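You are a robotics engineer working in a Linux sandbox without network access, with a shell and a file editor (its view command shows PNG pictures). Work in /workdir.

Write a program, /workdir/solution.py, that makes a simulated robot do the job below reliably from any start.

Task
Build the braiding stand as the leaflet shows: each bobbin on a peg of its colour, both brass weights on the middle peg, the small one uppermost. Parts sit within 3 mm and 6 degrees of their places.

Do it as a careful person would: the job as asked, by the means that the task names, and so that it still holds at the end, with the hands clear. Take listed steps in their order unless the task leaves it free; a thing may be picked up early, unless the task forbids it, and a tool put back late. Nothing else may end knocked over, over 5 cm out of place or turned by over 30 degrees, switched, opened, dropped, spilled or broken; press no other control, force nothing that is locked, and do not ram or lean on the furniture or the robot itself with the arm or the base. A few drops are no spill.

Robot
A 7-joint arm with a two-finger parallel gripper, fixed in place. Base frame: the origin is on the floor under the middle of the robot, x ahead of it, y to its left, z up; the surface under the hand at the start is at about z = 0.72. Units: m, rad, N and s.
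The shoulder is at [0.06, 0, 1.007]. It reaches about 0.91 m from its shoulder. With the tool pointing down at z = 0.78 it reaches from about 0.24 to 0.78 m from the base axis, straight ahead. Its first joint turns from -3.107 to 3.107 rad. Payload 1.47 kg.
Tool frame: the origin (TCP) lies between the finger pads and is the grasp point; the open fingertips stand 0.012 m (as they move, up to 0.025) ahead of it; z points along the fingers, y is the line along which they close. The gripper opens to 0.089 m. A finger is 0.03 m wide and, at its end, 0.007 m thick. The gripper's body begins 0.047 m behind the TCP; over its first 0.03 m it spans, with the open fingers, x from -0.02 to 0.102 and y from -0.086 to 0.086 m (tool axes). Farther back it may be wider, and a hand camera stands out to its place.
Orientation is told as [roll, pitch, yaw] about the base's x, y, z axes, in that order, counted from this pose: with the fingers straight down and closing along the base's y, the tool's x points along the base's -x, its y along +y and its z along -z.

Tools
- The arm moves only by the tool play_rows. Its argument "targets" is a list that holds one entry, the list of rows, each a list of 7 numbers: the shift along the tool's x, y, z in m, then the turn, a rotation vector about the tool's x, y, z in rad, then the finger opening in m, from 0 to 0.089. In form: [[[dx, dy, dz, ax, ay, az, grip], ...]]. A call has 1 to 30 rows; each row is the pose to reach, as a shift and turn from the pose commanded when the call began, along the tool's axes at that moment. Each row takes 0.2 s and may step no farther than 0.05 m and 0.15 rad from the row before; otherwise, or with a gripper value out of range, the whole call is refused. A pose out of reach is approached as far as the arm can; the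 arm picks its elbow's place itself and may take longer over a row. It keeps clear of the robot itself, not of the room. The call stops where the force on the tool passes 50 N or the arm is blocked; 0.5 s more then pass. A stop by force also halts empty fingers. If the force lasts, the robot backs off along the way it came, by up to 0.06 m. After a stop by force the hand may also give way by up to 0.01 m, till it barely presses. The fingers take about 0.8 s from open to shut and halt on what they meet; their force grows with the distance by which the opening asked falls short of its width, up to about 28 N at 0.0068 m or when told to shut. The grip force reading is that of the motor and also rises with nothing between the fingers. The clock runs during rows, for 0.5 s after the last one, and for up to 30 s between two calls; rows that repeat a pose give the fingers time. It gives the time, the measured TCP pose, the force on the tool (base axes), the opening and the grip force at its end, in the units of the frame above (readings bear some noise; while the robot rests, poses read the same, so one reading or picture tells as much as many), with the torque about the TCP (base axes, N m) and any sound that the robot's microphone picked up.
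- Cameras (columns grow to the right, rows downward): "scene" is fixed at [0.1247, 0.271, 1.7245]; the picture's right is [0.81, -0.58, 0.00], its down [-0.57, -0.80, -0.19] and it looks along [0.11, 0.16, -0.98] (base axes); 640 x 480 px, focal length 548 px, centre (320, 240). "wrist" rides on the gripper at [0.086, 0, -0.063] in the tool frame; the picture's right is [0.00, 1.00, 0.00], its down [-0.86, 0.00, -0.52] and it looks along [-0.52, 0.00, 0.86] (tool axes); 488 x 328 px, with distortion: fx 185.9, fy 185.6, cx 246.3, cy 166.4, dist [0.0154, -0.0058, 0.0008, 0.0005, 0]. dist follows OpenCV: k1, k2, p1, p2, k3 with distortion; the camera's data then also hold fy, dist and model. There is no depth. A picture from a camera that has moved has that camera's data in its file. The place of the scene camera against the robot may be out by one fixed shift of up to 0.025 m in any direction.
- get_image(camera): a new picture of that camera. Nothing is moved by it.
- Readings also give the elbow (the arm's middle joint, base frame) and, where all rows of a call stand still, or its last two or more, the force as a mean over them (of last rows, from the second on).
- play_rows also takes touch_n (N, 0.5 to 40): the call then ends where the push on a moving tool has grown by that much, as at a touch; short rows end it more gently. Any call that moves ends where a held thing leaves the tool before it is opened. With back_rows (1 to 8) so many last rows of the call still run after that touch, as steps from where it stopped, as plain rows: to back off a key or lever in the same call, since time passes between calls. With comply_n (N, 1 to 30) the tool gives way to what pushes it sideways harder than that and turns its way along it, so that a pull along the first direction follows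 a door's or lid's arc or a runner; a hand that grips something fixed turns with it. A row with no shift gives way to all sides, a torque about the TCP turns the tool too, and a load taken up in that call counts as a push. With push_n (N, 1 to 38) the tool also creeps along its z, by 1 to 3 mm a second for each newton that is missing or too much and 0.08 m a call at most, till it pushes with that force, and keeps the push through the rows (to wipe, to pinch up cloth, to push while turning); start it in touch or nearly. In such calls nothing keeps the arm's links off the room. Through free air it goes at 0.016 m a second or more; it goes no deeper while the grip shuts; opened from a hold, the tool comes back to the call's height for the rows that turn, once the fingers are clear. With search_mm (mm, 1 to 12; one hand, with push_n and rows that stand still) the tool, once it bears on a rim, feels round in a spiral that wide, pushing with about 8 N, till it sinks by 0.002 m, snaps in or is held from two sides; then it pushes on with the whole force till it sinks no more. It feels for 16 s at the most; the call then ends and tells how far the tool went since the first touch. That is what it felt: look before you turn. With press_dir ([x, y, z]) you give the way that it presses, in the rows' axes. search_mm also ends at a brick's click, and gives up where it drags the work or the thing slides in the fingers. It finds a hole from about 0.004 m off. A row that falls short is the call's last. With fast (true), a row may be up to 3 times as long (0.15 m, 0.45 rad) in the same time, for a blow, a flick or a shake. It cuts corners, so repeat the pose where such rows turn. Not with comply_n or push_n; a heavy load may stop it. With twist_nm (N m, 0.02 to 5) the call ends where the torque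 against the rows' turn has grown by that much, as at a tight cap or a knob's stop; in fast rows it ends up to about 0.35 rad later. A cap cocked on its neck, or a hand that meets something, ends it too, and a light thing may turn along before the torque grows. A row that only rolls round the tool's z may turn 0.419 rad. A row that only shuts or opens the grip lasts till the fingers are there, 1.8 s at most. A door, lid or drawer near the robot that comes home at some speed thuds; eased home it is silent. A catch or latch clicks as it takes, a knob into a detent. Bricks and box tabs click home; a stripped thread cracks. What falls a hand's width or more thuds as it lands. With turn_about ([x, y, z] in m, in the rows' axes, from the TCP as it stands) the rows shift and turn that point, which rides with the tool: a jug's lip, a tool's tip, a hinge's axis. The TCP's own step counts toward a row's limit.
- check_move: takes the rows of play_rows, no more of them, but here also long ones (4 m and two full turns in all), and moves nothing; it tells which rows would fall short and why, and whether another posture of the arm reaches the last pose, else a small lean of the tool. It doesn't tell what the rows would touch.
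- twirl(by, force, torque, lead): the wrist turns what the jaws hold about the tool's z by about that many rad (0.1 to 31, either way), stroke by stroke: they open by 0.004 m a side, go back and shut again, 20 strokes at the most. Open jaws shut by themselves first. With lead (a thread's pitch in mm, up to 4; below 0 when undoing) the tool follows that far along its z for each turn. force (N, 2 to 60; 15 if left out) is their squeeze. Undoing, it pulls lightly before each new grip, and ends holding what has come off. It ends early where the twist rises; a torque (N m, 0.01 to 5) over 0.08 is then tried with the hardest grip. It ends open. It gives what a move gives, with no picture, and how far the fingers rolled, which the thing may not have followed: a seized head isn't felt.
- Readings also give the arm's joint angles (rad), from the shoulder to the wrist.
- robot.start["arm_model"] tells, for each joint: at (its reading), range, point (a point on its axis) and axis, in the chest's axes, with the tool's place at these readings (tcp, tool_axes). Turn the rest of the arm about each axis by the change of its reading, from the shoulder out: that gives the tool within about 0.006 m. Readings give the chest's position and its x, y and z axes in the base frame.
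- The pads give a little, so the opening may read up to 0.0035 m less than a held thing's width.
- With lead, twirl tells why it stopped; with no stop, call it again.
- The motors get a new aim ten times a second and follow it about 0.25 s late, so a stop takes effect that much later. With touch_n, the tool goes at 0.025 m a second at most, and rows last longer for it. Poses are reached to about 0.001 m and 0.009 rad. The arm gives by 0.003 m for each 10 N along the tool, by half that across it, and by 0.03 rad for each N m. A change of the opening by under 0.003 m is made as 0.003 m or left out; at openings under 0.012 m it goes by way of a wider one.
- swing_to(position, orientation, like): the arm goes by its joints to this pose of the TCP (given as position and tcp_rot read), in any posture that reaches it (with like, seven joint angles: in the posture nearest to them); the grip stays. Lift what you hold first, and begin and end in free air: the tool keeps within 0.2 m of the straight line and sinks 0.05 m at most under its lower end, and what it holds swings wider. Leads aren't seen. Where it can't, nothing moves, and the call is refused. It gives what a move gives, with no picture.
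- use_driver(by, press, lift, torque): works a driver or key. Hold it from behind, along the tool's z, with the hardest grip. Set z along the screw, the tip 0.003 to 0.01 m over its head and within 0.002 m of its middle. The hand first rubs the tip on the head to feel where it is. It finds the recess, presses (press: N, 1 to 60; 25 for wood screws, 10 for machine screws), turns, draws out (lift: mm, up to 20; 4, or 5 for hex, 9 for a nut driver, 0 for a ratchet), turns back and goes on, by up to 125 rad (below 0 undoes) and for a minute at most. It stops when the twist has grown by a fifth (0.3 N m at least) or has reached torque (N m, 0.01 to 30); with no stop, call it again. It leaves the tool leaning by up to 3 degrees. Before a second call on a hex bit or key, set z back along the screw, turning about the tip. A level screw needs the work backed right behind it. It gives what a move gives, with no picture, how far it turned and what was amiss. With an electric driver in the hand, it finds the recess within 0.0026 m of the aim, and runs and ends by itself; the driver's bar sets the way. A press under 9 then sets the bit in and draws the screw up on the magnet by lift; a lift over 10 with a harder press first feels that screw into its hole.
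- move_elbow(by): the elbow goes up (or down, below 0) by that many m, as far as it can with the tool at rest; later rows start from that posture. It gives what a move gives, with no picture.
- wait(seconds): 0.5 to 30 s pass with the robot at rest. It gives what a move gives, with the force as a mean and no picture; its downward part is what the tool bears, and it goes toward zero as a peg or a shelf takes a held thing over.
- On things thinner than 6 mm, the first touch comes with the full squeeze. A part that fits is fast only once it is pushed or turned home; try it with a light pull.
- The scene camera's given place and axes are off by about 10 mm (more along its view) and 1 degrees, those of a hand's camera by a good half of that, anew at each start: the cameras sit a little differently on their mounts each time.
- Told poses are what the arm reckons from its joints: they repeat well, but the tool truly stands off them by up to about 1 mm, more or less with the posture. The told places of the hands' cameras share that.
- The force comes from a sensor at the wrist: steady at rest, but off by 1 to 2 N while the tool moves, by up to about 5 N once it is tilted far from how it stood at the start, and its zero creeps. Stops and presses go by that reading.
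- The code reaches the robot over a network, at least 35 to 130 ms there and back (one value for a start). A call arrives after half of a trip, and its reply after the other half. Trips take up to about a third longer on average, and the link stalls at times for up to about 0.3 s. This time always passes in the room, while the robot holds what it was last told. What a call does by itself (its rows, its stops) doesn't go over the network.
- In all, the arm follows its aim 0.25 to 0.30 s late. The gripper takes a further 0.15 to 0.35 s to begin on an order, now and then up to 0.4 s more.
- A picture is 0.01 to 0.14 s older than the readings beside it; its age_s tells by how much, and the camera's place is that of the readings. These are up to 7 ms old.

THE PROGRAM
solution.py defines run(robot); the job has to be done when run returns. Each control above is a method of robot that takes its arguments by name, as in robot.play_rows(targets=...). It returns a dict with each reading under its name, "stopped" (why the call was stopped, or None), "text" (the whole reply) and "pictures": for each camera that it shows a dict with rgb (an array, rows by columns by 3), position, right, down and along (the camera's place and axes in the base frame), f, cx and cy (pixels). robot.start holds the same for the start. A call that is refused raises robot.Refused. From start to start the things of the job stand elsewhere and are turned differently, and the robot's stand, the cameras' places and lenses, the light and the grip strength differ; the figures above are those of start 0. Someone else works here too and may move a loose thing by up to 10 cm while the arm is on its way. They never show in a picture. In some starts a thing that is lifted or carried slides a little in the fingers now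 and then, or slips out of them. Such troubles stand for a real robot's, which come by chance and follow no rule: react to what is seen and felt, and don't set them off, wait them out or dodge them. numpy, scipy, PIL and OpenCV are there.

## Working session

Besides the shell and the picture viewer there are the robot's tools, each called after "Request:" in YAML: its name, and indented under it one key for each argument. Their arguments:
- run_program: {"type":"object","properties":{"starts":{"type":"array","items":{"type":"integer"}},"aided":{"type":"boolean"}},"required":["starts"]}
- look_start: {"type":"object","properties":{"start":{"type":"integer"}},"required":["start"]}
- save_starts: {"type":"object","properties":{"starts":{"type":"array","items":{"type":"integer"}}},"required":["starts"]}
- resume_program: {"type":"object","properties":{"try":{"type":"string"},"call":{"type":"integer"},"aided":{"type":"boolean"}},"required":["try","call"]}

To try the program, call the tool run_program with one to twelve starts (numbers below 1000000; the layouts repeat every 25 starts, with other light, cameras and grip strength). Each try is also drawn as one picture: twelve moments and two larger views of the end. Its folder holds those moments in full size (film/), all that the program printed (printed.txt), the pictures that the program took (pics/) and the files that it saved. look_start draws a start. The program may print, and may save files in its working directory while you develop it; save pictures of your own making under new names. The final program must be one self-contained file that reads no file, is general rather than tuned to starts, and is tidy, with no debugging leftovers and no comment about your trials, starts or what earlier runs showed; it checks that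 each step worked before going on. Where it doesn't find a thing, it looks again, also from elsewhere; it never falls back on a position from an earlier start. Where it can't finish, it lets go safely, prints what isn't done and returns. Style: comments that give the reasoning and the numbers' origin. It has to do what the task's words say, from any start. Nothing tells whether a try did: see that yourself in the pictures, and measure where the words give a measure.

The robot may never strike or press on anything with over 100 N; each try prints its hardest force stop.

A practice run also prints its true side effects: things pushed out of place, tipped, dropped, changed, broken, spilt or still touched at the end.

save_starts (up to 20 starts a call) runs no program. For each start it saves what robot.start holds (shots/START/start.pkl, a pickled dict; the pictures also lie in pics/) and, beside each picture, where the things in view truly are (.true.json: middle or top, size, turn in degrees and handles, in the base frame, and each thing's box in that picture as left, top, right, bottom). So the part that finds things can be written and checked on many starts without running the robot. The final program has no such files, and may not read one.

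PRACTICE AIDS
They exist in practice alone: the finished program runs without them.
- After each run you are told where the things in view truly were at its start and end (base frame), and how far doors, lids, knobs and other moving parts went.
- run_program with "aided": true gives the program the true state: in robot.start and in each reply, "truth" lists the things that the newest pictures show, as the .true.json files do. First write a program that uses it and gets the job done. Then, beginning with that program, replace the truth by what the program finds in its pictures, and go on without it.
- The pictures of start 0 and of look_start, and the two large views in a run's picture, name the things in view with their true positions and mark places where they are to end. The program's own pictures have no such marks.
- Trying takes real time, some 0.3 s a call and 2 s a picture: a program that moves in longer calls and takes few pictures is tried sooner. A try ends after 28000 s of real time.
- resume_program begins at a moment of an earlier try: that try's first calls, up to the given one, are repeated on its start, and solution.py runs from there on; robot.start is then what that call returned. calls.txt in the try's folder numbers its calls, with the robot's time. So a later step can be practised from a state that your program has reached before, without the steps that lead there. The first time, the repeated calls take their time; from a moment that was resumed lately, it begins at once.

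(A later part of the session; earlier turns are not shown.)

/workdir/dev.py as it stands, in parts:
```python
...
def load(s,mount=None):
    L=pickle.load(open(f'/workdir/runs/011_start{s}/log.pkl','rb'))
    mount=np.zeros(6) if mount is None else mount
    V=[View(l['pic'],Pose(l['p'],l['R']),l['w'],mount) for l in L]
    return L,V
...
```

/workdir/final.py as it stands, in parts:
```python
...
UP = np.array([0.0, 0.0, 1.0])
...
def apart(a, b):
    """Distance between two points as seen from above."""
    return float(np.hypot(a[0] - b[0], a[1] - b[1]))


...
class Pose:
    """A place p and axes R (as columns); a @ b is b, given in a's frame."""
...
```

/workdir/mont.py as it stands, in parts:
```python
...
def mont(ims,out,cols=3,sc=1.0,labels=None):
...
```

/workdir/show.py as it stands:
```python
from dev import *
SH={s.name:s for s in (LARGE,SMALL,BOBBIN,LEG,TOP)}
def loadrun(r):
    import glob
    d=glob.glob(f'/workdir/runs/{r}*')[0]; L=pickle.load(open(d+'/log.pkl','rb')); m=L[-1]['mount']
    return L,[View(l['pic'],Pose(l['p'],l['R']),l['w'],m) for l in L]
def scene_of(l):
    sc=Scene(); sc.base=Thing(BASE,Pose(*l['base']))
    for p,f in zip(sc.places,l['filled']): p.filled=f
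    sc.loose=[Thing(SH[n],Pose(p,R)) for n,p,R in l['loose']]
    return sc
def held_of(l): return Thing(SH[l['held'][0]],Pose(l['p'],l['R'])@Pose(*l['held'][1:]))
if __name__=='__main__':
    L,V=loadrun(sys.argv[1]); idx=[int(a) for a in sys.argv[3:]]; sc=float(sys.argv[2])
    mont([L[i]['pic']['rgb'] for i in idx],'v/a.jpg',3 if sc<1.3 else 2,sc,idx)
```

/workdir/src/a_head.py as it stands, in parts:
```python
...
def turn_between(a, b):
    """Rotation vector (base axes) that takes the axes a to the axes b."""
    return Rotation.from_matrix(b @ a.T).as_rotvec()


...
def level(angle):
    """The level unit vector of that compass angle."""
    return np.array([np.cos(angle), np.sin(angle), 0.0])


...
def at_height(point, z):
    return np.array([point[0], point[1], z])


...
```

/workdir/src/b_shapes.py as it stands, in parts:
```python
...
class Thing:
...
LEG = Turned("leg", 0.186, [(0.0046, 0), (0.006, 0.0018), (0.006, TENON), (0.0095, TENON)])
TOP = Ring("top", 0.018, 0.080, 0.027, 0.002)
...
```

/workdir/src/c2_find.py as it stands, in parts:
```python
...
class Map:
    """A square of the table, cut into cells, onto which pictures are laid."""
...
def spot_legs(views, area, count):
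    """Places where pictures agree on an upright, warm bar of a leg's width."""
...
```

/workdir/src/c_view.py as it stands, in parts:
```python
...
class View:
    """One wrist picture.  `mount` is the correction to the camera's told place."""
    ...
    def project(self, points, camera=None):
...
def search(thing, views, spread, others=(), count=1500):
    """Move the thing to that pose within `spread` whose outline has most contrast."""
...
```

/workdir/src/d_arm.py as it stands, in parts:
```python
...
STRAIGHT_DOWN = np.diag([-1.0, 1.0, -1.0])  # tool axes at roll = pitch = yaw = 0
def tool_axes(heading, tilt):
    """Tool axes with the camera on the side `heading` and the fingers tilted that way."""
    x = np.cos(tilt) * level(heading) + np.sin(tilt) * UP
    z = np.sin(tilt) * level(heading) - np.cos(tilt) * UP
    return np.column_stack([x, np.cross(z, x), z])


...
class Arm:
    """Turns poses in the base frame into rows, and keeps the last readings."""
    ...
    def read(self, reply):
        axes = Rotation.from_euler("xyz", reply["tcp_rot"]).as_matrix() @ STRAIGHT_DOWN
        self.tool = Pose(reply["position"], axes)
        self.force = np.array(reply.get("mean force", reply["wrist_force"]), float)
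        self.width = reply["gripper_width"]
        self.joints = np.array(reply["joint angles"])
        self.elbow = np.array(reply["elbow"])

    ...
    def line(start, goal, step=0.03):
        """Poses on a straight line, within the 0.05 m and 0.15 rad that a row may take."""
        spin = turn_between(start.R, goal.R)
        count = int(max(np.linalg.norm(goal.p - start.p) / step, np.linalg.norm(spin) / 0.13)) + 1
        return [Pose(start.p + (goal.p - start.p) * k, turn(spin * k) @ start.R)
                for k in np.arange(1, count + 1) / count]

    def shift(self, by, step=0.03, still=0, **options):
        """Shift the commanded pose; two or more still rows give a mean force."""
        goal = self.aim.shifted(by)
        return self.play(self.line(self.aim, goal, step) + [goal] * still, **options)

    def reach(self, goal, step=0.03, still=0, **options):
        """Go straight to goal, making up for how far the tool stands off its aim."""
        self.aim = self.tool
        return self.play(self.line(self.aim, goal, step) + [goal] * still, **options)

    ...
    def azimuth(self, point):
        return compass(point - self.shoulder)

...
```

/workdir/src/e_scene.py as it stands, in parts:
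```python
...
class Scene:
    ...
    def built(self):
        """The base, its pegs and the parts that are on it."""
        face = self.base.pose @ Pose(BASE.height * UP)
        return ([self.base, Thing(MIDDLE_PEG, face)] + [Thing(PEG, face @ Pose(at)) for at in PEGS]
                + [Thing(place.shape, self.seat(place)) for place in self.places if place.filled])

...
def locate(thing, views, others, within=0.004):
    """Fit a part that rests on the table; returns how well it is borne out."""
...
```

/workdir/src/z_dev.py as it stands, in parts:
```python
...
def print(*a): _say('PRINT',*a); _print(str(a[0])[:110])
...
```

```bash
cd /workdir && f() { sed 's/STOP stopped in row/STOP/; s/the force on the tool.*//; s/<press_home//; s/<put.*run//' | cut -c1-130; }; grep -B26 -A3 "has shifted" runs/014_start15/dev.txt | grep -E "#[0-9]+ [0-9]|true|PICK"| f; echo; grep -B22 -A3 "has shifted" runs/014_start8/dev.txt | grep -E "#[0-9]+ [0-9]|true|PICK"| f
cat > t17.py <<'E'
import re,glob,numpy as np
# all in-hand true-believed records
rows=[]
for r in sorted(glob.glob('runs/01[34]_*')):
    first=True
    for ln in open(r+'/dev.txt'):
        if 'PICK' in ln: first=True
        m=re.search(r'believed \[(.*?)\] tilt (\d+) (.*)',ln)
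        if m:
            v=np.array(eval(m[1])); rows.append((r[5:],ln[:6],first,v,int(m[2]),m[3])); first=False
print(len(rows))
for r in rows:
    if (np.linalg.norm(r[3])>3 or r[4]>2) and 'start10' not in r[0]: print(r)
E
python t17.py; python - <<'E'
import pickle
L=pickle.load(open('/workdir/runs/014_start15/log.pkl','rb'))
print(L[49]['pic'].keys()); print(L[49]['truth'][0])
E
```

```text
 347.4 #189 19 go<view_from<survey [611.8, -236.8, 1028.7] F [0.3, -0.4, -0.2] w 88.8 q [-0.5, 0.1, 0.1, 2.0, -0.0, 0.5, 0.0]  
 347.4 ==== PICK bobbin [442.8, -59.2, 720.0] r 0.39
 363.2 #191 20 go<pick [441.0, -59.6, 803.6] F [0.2, -0.2, 0.0] w 52.2 q [-0.3, -0.0, 0.2, 2.9, 0.2, -0.1, -0.1]  
 364.2 #193 1 reach<pick [440.0, -58.2, 799.4] F [0.4, 0.1, -0.3] w 52.2   
 366.8 #194 5 shift<pick [439.7, -58.1, 749.7] F [0.3, -0.2, 0.0] w 52.2   
 368.3 #196 1 set_grip<pick [440.0, -58.1, 750.1] F [0.2, -0.3, 0.4] w 33.7   
 369.8 #197 4 shift<pick [439.9, -57.9, 794.4] F [-0.1, 0.2, -1.0] w 33.7   
 373.2 #198 14 go<put<build [414.8, 194.7, 820.4] F [0.0, 0.1, -0.8] w 33.7 q [0.2, -0.1, 0.3, 2.8, 0.1, 0.0, -0.0]  
 373.2      true held - believed [0.2, 0.1, -0.7] tilt 0 green braiding bobbin
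 375.2 #200 3 reach<line_up<put [420.9, 188.8, 807.7] F [0.4, -0.1, -0.2] w 33.7   
 375.2      true held - believed [-10.1, 13.0, -12.1] tilt 2 green braiding bobbin
 376.8 #202 3 shift<put_back<build [410.4, 198.6, 828.0] F [-5.3, 5.2, -1.9] w 33.3   
 380.5 #203 14 go<put_back<build [442.2, -61.4, 789.0] F [0.1, -0.1, -1.1] w 33.3 q [-0.0, 0.0, -0.3, 2.8, -0.5, -0.1, 0.4]  
 384.4 #204 17 shift<put_back<build [442.0, -59.8, 748.8] F [0.1, -0.1, -0.2] w 33.3  STOP 16: 

 226.6 ==== PICK bobbin [490.5, 158.1, 720.0] r 0.46
 230.6 #139 16 go<pick [487.9, 157.5, 805.2] F [0.2, 0.0, 0.2] w 51.5 q [0.3, 0.1, 0.0, 2.6, -0.1, -0.0, 0.0]  
 231.5 #141 1 reach<pick [488.8, 158.8, 800.7] F [0.2, 0.0, 0.1] w 51.5   
 234.1 #142 6 shift<pick [488.7, 157.5, 750.2] F [0.3, 0.0, 0.2] w 51.5   
 235.7 #144 1 set_grip<pick [488.4, 157.5, 750.1] F [0.3, -0.0, 0.2] w 33.3   
 237.1 #145 4 shift<pick [487.8, 157.7, 794.5] F [0.5, -0.4, -0.4] w 33.3   
 240.7 #146 15 go<put<build [298.4, 323.2, 820.0] F [0.5, -0.6, -0.5] w 33.3 q [0.7, -0.1, 0.3, 2.8, 0.2, 0.0, -0.2]  
 240.7      true held - believed [0.1, 2.2, 0.2] tilt 1 red braiding bobbin
 242.1 #148 3 reach<line_up<put [298.8, 324.6, 800.3] F [0.5, 0.3, -0.7] w 33.3   
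 242.1      true held - believed [2.1, -4.3, -3.0] tilt 0 red braiding bobbin
 243.4 #150 3 shift<put_back<build [295.2, 328.7, 831.0] F [-5.9, 5.4, 0.4] w 33.3   
 247.1 #151 15 go<put_back<build [489.5, 150.2, 787.6] F [0.4, -0.2, -0.7] w 33.3 q [0.3, 0.2, 0.0, 2.6, -0.1, -0.1, 0.1]  
 250.8 #152 17 shift<put_back<build [489.8, 150.5, 750.1] F [0.5, -0.1, 0.0] w 33.3  STOP 15: 
461
('013_start1', ' 260.5', True, array([-0.8, -0.4, -4.3]), 1, 'blue braiding bobbin')
('013_start1', ' 431.7', False, array([-1.4, -1.1, -2.9]), 0, 'braiding stand leg')
('013_start24', ' 169.0', False, array([ 1.7, -2.3,  2.7]), 5, 'blue braiding bobbin')
('014_start12', ' 184.5', False, array([-0.9,  0.2,  0. ]), 3, 'yellow braiding bobbin')
('014_start14', ' 176.6', True, array([-0.2,  0.2, -4.4]), 1, 'yellow braiding bobbin')
('014_start15', ' 169.5', False, array([ 1.4,  1.3, -4.5]), 1, 'small counterweight')
('014_start15', ' 171.0', False, array([2.2, 0.2, 1. ]), 6, 'small counterweight')
('014_start15', ' 375.2', False, array([-10.1,  13. , -12.1]), 2, 'green braiding bobbin')
('014_start7', ' 123.7', False, array([ 1.7,  0.1, -0.5]), 3, 'yellow braiding bobbin')
('014_start8', ' 242.1', False, array([ 2.1, -4.3, -3. ]), 0, 'red braiding bobbin')
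('014_start9', ' 193.6', True, array([-1. , -0.4, -6.8]), 1, 'green braiding bobbin')
dict_keys(['position', 'right', 'down', 'along', 'f', 'cx', 'cy', 'fy', 'dist', 'model', 'age_s', 'rgb'])
{'name': 'braiding stand base', 'centre': [0.443, 0.117, 0.747], 'size': [0.204, 0.204, 0.054], 'yaw': -93.0, 'tilt': 0, 'foot_top_z': [0.72, 0.774]}
```

```bash
cd /workdir && cat > t18.py <<'E'
import re,glob,numpy as np
out=[]
for r in sorted(glob.glob('runs/01[34]_*')):
    if 'start11' in r: continue
    t0=0; q=None; lastpick=False
    for ln in open(r+'/dev.txt'):
        if 'STOCK' in ln: lastpick=True
        m=re.match(r' *([\d.]+) #(\d+) (\d+) (\S+) \[(.*?)\] F \[(.*?)\]',ln)
        if m:
            t=float(m[1]); n=int(m[3]); p=np.array(eval(m[5]))/1e3; F=np.array(eval(m[6])); ex=t-t0-.2*n-.7
            mq=re.search(r' q (\[.*?\])',ln); q0=q
            if mq: q=np.array(eval(mq[1]))
            kind=m[4].split('<')
            if q0 is not None and not lastpick and kind[0] in('reach','go','shift') and 'press_home' not in m[4] and not(kind[0]=='shift' and kind[1] in('pick','put_back')) and ex>(.45 if kind[0]!='go' else .9):
                out.append((r[9:],m[2],m[4][:14],n,round(ex,1),'r',round(np.hypot(p[0]-.06,p[1]),2),'z',round(p[2],2),'F',round(np.hypot(*F[:2]),1),q0.tolist(),q.tolist() if mq else ''))
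            t0=t; lastpick=False
print(len(out))
for o in out[:60]: print(*o)
E
python t18.py | cut -c1-170
```

```text
14
start1 192 go<pick 14 1.0 r 0.32 z 0.81 F 0.3 [-0.7, -0.9, 1.7, 2.5, 0.7, 0.7, 1.1] [-0.4, -0.4, 0.8, 3.0, -0.2, 0.2, 1.1]
start2 252 reach<line_up< 3 0.9 r 0.38 z 0.91 F 0.6 [0.0, -0.5, 0.0, 2.8, 0.0, 0.5, -0.0] 
start24 222 reach<pick 1 1.3 r 0.41 z 0.8 F 1.2 [-0.5, -0.0, 1.7, 2.8, 0.2, -0.0, -0.1] 
start24 256 shift<release< 6 0.7 r 0.55 z 0.94 F 1.0 [-1.1, -0.2, 1.9, 2.2, 0.5, 0.5, -0.4] 
start3 233 reach<pick 1 0.8 r 0.56 z 0.89 F 0.2 [-0.5, 0.1, 1.0, 2.1, -0.2, 0.5, 0.1] 
start14 18 reach<pick 1 0.8 r 0.31 z 0.8 F 0.3 [0.5, -0.4, 0.9, 3.0, -0.1, 0.2, 1.1] 
start14 182 reach<pick 1 1.6 r 0.4 z 0.8 F 0.1 [-0.7, -0.0, 1.2, 2.8, 0.3, -0.1, -0.2] 
start15 200 reach<line_up< 3 0.7 r 0.41 z 0.81 F 0.4 [0.2, -0.1, 0.3, 2.8, 0.1, 0.0, -0.0] 
start15 243 reach<line_up< 3 0.5 r 0.41 z 0.8 F 0.4 [0.3, -0.1, 0.2, 2.8, 0.1, -0.0, -0.0] 
start15 299 go<pick 30 1.0 r 0.24 z 0.8 F 0.0 [2.4, 0.6, -2.2, 2.9, 1.3, 0.8, -2.0] [2.2, 1.7, -1.6, 2.9, 1.2, 1.5, 1.0]
start16 173 reach<pick 1 0.7 r 0.39 z 0.8 F 1.1 [-0.2, -0.1, -0.6, 2.8, 0.1, -0.1, -0.2] 
start5 17 reach<pick 1 1.3 r 0.33 z 0.8 F 0.6 [0.5, -0.3, 0.9, 3.0, 0.0, 0.0, 0.7] 
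start8 184 go<pick 14 1.5 r 0.34 z 0.8 F 0.4 [0.1, -0.1, 1.0, 2.8, 0.7, 0.0, -0.6] [0.6, -0.2, -0.2, 2.9, -1.2, 0.2, 1.5]
start9 183 shift<release< 6 0.7 r 0.37 z 0.82 F 0.8 [-0.4, -0.2, 0.1, 2.9, -0.2, 0.0, 0.2] 
```

```bash
cd /workdir
cat > surv.py <<'E'
from show import *
import glob
def surveys(pat):
    for r in sorted(glob.glob('runs/'+pat)):
        L=pickle.load(open(r+'/log.pkl','rb')); m=L[-1]['mount']; grp=[]
        for i,l in enumerate(L+[dict(tag='')]):
            if 'survey' in l['tag'] and 'find_base' not in l['tag']:
                if len(grp)>=12: yield r[5:],grp,L,m; grp=[]
                grp.append(i)
            elif grp: yield r[5:],grp,L,m; grp=[]
def mkviews(L,idx,m): return [View(L[i]['pic'],Pose(L[i]['p'],L[i]['R']),L[i]['w'],m) for i in idx]
def truth_of(L,idx,name):
    out={}
    for i in idx:
        for t in L[i]['truth'] or []:
            if name in t['name']: out[tuple(t['centre'])]=t
    return list(out.values())
E
cat > t19.py <<'E'
from surv import *
seen=set()
for r,g,L,m in surveys('01[34]_*'):
    if r in seen: continue
    seen.add(r); V=mkviews(L,g[:6],m); sc=scene_of(L[g[-1]+1]); T=truth_of(L,g,' leg'); out=[]
    oth=sc.built()+[t for t in sc.loose if t.shape is TOP]
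    for p,s in spot_legs(V,Map(sc.base.pose.p,.48,.003),8):
        th=Thing(LEG,Pose(p+.008*UP)); sh=locate(th,V,oth); d=min(apart(t['centre'],th.pose.p) for t in T)
        out.append('%s%.2f/%.2f'%('T' if d<.004 else 'f',s,sh))
    print(r,' '.join(out))
E
python t19.py; python show.py 013_start24 0.9 1 2 3 4 5 6 2>&1 | tail -1
```

```text
013_start1 T0.96/0.66 T0.96/0.62 T0.92/0.37 T0.90/0.52 f0.81/0.23 f0.72/0.27 f0.70/0.25 f0.69/0.27
013_start2 T0.98/0.59 T0.97/0.69 T0.90/0.45 f0.85/0.33 T0.84/0.59 f0.71/0.26 f0.70/0.15 f0.68/0.24
013_start24 T0.92/0.64 T0.91/0.58 T0.89/0.73 T0.82/0.38 f0.74/0.24 f0.68/0.28 f0.68/0.27 f0.61/0.18
013_start3 T0.98/0.58 T0.95/0.56 T0.94/0.63 T0.85/0.50 f0.74/0.26 f0.71/0.24 f0.69/0.26 f0.69/0.20
014_start10 T0.96/0.60 T0.92/0.45 T0.92/0.65 T0.86/0.59 f0.68/0.35 f0.66/0.17 f0.64/0.14 f0.63/0.22
014_start11 T0.96/0.65 T0.95/0.55 T0.94/0.55 T0.86/0.53 f0.73/0.34 f0.64/0.26 f0.62/0.12 f0.61/0.13
014_start12 T0.99/0.58 f0.92/0.32 T0.86/0.70 T0.83/0.62 f0.77/0.23 f0.72/0.34 f0.70/0.18 f0.69/0.31
014_start14 T0.96/0.72 T0.96/0.51 T0.91/0.54 T0.91/0.70 f0.75/0.21 f0.73/0.18 f0.72/0.21 f0.69/0.33
014_start15 T0.96/0.52 T0.95/0.67 T0.93/0.64 T0.93/0.53 f0.73/0.14 f0.71/0.20 f0.68/0.18 f0.67/0.19
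014_start16 T0.98/0.68 T0.98/0.55 T0.96/0.68 T0.89/0.49 f0.83/0.27 f0.79/0.23 f0.71/0.17 f0.67/0.12
014_start17 T0.97/0.52 T0.95/0.61 T0.92/0.57 T0.89/0.51 f0.78/0.33 f0.67/0.33 f0.66/0.38 f0.66/0.22
014_start5 T0.97/0.60 T0.96/0.55 T0.96/0.56 T0.90/0.60 f0.79/0.26 f0.75/0.27 f0.68/0.17 f0.66/0.17
014_start6 T0.98/0.61 T0.94/0.67 T0.91/0.55 T0.91/0.59 f0.81/0.30 f0.70/0.23 f0.65/0.39 f0.65/0.19
014_start7 T0.95/0.60 T0.93/0.64 T0.92/0.73 T0.86/0.68 f0.76/0.36 f0.71/0.28 f0.66/0.34 f0.66/0.24
014_start8 T0.99/0.65 T0.93/0.58 T0.91/0.61 T0.85/0.54 f0.75/0.25 f0.68/0.31 f0.66/0.14 f0.64/0.16
014_start9 T0.99/0.57 T0.95/0.66 T0.95/0.52 T0.90/0.56 f0.74/0.19 f0.70/0.12 f0.70/0.09 f0.63/0.10
```

View /workdir/v/a.jpg

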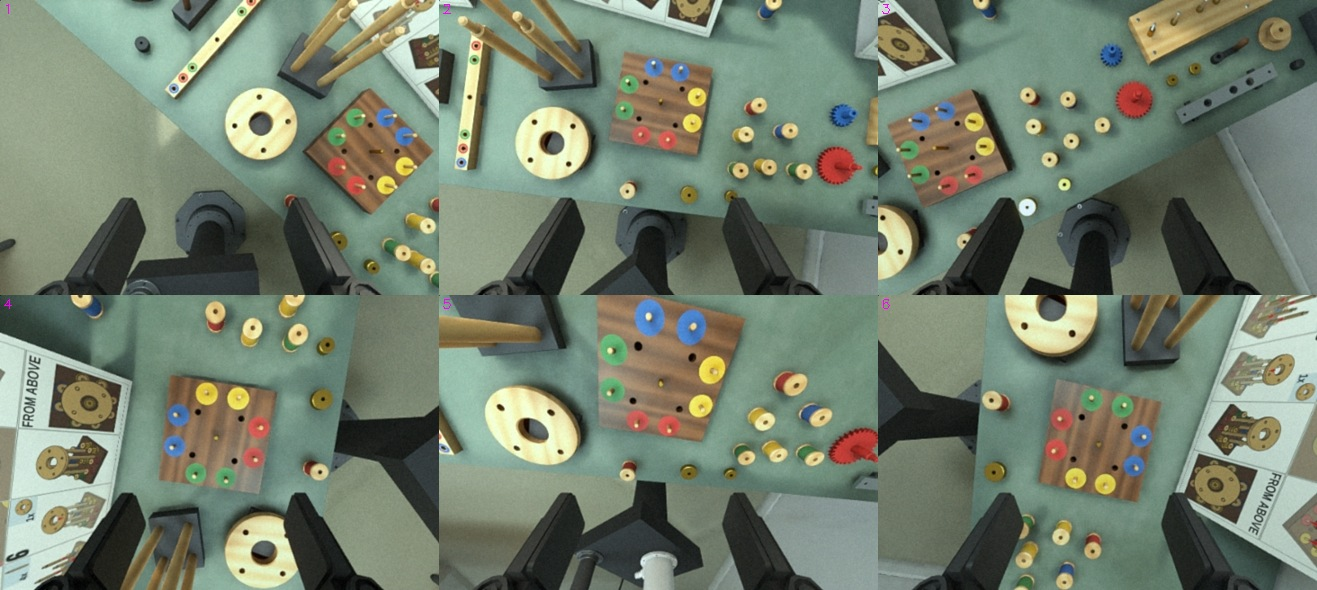

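```bash
cd /workdir && cat > t20.py <<'E'
from surv import *
ims=[]; D=[]
for run in ('014_start9','014_start14','014_start15'):
    S=list(surveys(run)); r,g,L,m=S[-1]; V=mkviews(L,g[:6],m)
    T=[t for t in truth_of(L,g,'bobbin') if t['tilt']>45]; print(run,len(g),T)
    for v in V:
        uv=v.project(np.array(T[0]['centre']))
        ims.append(cv2.resize(cv2.getRectSubPix(v.rgb,(64,64),tuple(map(float,uv))).astype(np.uint8),None,fx=3.2,fy=3.2,interpolation=cv2.INTER_CUBIC))
mont(ims,'v/a.jpg',6,1,list(range(18)))
E
python t20.py
```

```text
014_start9 12 [{'name': 'red braiding bobbin', 'centre': [0.558, -0.325, 0.737], 'size': [0.034, 0.034, 0.036], 'yaw': -123.0, 'tilt': 90, 'foot_top_z': [0.716, 0.757]}]
014_start14 12 [{'name': 'blue braiding bobbin', 'centre': [0.491, 0.269, 0.737], 'size': [0.034, 0.034, 0.036], 'yaw': 75.0, 'tilt': 90, 'foot_top_z': [0.713, 0.761]}]
014_start15 12 [{'name': 'blue braiding bobbin', 'centre': [0.507, -0.079, 0.737], 'size': [0.034, 0.034, 0.036], 'yaw': -169.0, 'tilt': 90, 'foot_top_z': [0.716, 0.757]}]
```

View /workdir/v/a.jpg

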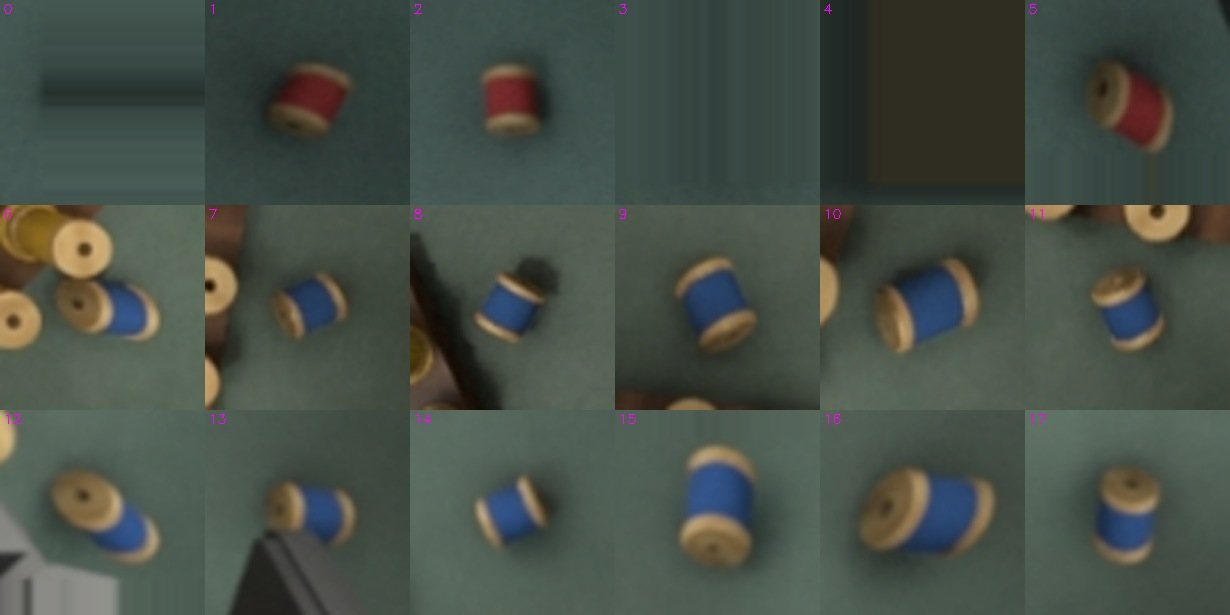

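```bash
cd /workdir && cat src/a_head.py src/b_shapes.py src/c_view.py src/d_arm.py > solution.py && cat >> solution.py <<'E'

def run(robot):
    a=Arm(robot); a.grip=.052
    goal=Pose(a.tool.p+[.08,-.07,.02],a.tool.R)
    r=robot.play_rows(targets=[a.rows(a.line(a.aim,goal))]); print(r['stopped'],'|',r['text'][:420]); print(list(r)); a.read(r); a.aim=a.tool
    r=robot.play_rows(targets=[a.rows([a.aim]*2)]); a.read(r); print(a.tool.p-a.aim.p)
    r=robot.get_image(camera='wrist'); print(list(r))
    az=a.azimuth(a.tool.p)
    print(a.shift((1.03-a.tool.p[2])*UP),a.tool.p,a.joints)
    p=at_height(a.shoulder+.45*level(az),1.12)
    print(a.reach(Pose(p,a.tool.R)),a.tool.p,a.joints)
    R=tool_axes(az,.54)
    r=robot.swing_to(position=p.tolist(),orientation=Rotation.from_matrix(R@STRAIGHT_DOWN.T).as_euler('xyz').tolist(),like=[float(az),-.5,0,2.3,0,.8,0]); a.read(r)
    print(r['time'],r['stopped'],a.joints,a.tool.p-p,turn_between(a.tool.R,R))
E
```

```text
(no output)
```

Request:
resume_program:
  try: "014_start11"
  call: 50

```text
start 11: the program ran to its end; ended at 115 s after 6 calls; force stops 0; side effects: none; picture: runs/015_start11/film.png
truly, at the start (base frame, m): braiding stand base middle [0.463, 0.36, 0.747], turned -129.0 degrees; large counterweight middle [0.673, 0.249, 0.726], turned 85.0 degrees; small counterweight middle [0.348, 0.232, 0.726], turned -130.0 degrees; red braiding bobbin middle [0.704, 0.322, 0.738], turned -30.0 degrees; red braiding bobbin middle [0.615, 0.031, 0.738], turned 63.0 degrees; yellow braiding bobbin middle [0.477, 0.01, 0.738], turned 165.0 degrees; yellow braiding bobbin middle [0.769, 0.183, 0.738], turned 4.0 degrees; blue braiding bobbin middle [0.453, 0.096, 0.738], turned 84.0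 degrees; blue braiding bobbin middle [0.492, 0.164, 0.738], turned 23.0 degrees; green braiding bobbin middle [0.559, 0.238, 0.738], turned -112.0 degrees; green braiding bobbin middle [0.696, 0.109, 0.738], turned 40.0 degrees; braiding stand leg middle [0.297, 0.62, 0.821], turned -53.0 degrees; braiding stand leg middle [0.345, 0.655, 0.821], turned -53.0 degrees; braiding stand leg middle [0.338, 0.565, 0.821], turned -53.0 degrees; braiding stand leg middle [0.386, 0.601, 0.821], turned -53.0 degrees; braiding stand top middle [0.233, 0.468, 0.743], turned 48.0 degrees
truly, at the end (base frame, m): braiding stand base middle [0.463, 0.36, 0.747], turned -129.0 degrees; large counterweight middle [0.463, 0.36, 0.75], turned 106.0 degrees; small counterweight middle [0.463, 0.36, 0.763], turned -125.0 degrees; red braiding bobbin middle [0.704, 0.322, 0.738], turned -30.0 degrees; red braiding bobbin middle [0.615, 0.031, 0.738], turned 63.0 degrees; yellow braiding bobbin middle [0.477, 0.01, 0.738], turned 165.0 degrees; yellow braiding bobbin middle [0.769, 0.183, 0.738], turned 4.0 degrees; blue braiding bobbin middle [0.453, 0.096, 0.738], turned 84.0 degrees; blue braiding bobbin middle [0.492, 0.164, 0.738], turned 23.0 degrees; green braiding bobbin middle [0.559, 0.238, 0.738], turned -112.0 degrees; green braiding bobbin middle [0.696, 0.109, 0.738], turned 40.0 degrees; braiding stand leg middle [0.297, 0.62, 0.821], turned -53.0 degrees; braiding stand leg middle [0.345, 0.655, 0.821], turned -53.0 degrees; braiding stand leg middle [0.338, 0.565, 0.821], turned -53.0 degrees; braiding stand leg middle [0.386, 0.601, 0.821], turned -53.0 degrees; braiding stand top middle [0.233, 0.468, 0.743], turned 48.0 degrees
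None | time: 104.1
position: [0.6776, 0.2613, 0.8368]
tcp_rot: [0.0, 0.398, -2.805]
wrist_force: [-0.1, 0.0, 0.0]
wrist_torque: [0.0, -0.02, 0.03]
gripper_width: 0.0517
gripper_force: 0.0
joint angles: [0.583, 1.388, -1.346, 0.457, -1.772, -1.248, 2.93]
elbow: [0.3302, 0.1171, 1.0488]
out of reach, approached as far as the arm can: row 1 (row 1: the arm is stretched; short by 0.026 m and 0.0 rad)
joints allow a turn about t
['stopped', 'text', 'time', 'position', 'tcp_rot', 'wrist_force', 'wrist_torque', 'gripper_width', 'gripper_force', 'joint angles', 'elbow', 'out of reach, approached as far as the arm can', "joints allow a turn about the tool's z of", 'chest position', 'chest axes', 'pictures']
[0.e+00 0.e+00 1.e-04]
['stopped', 'text', 'taken', 'pictures']
None [0.6761 0.2597 0.8549] [ 0.614  1.374 -1.443  0.522 -1.676 -1.292  2.89 ]
None [0.4738 0.1759 1.1194] [ 1.445  0.744 -1.895  1.55  -2.162 -1.492  2.473]
115.1 None [ 0.38  -0.494  0.017  2.281  0.007  0.817 -0.003] [ 0.00010087 -0.00052337 -0.0006    ] [2.76021450e-03 7.85565714e-05 4.39514074e-03]
```

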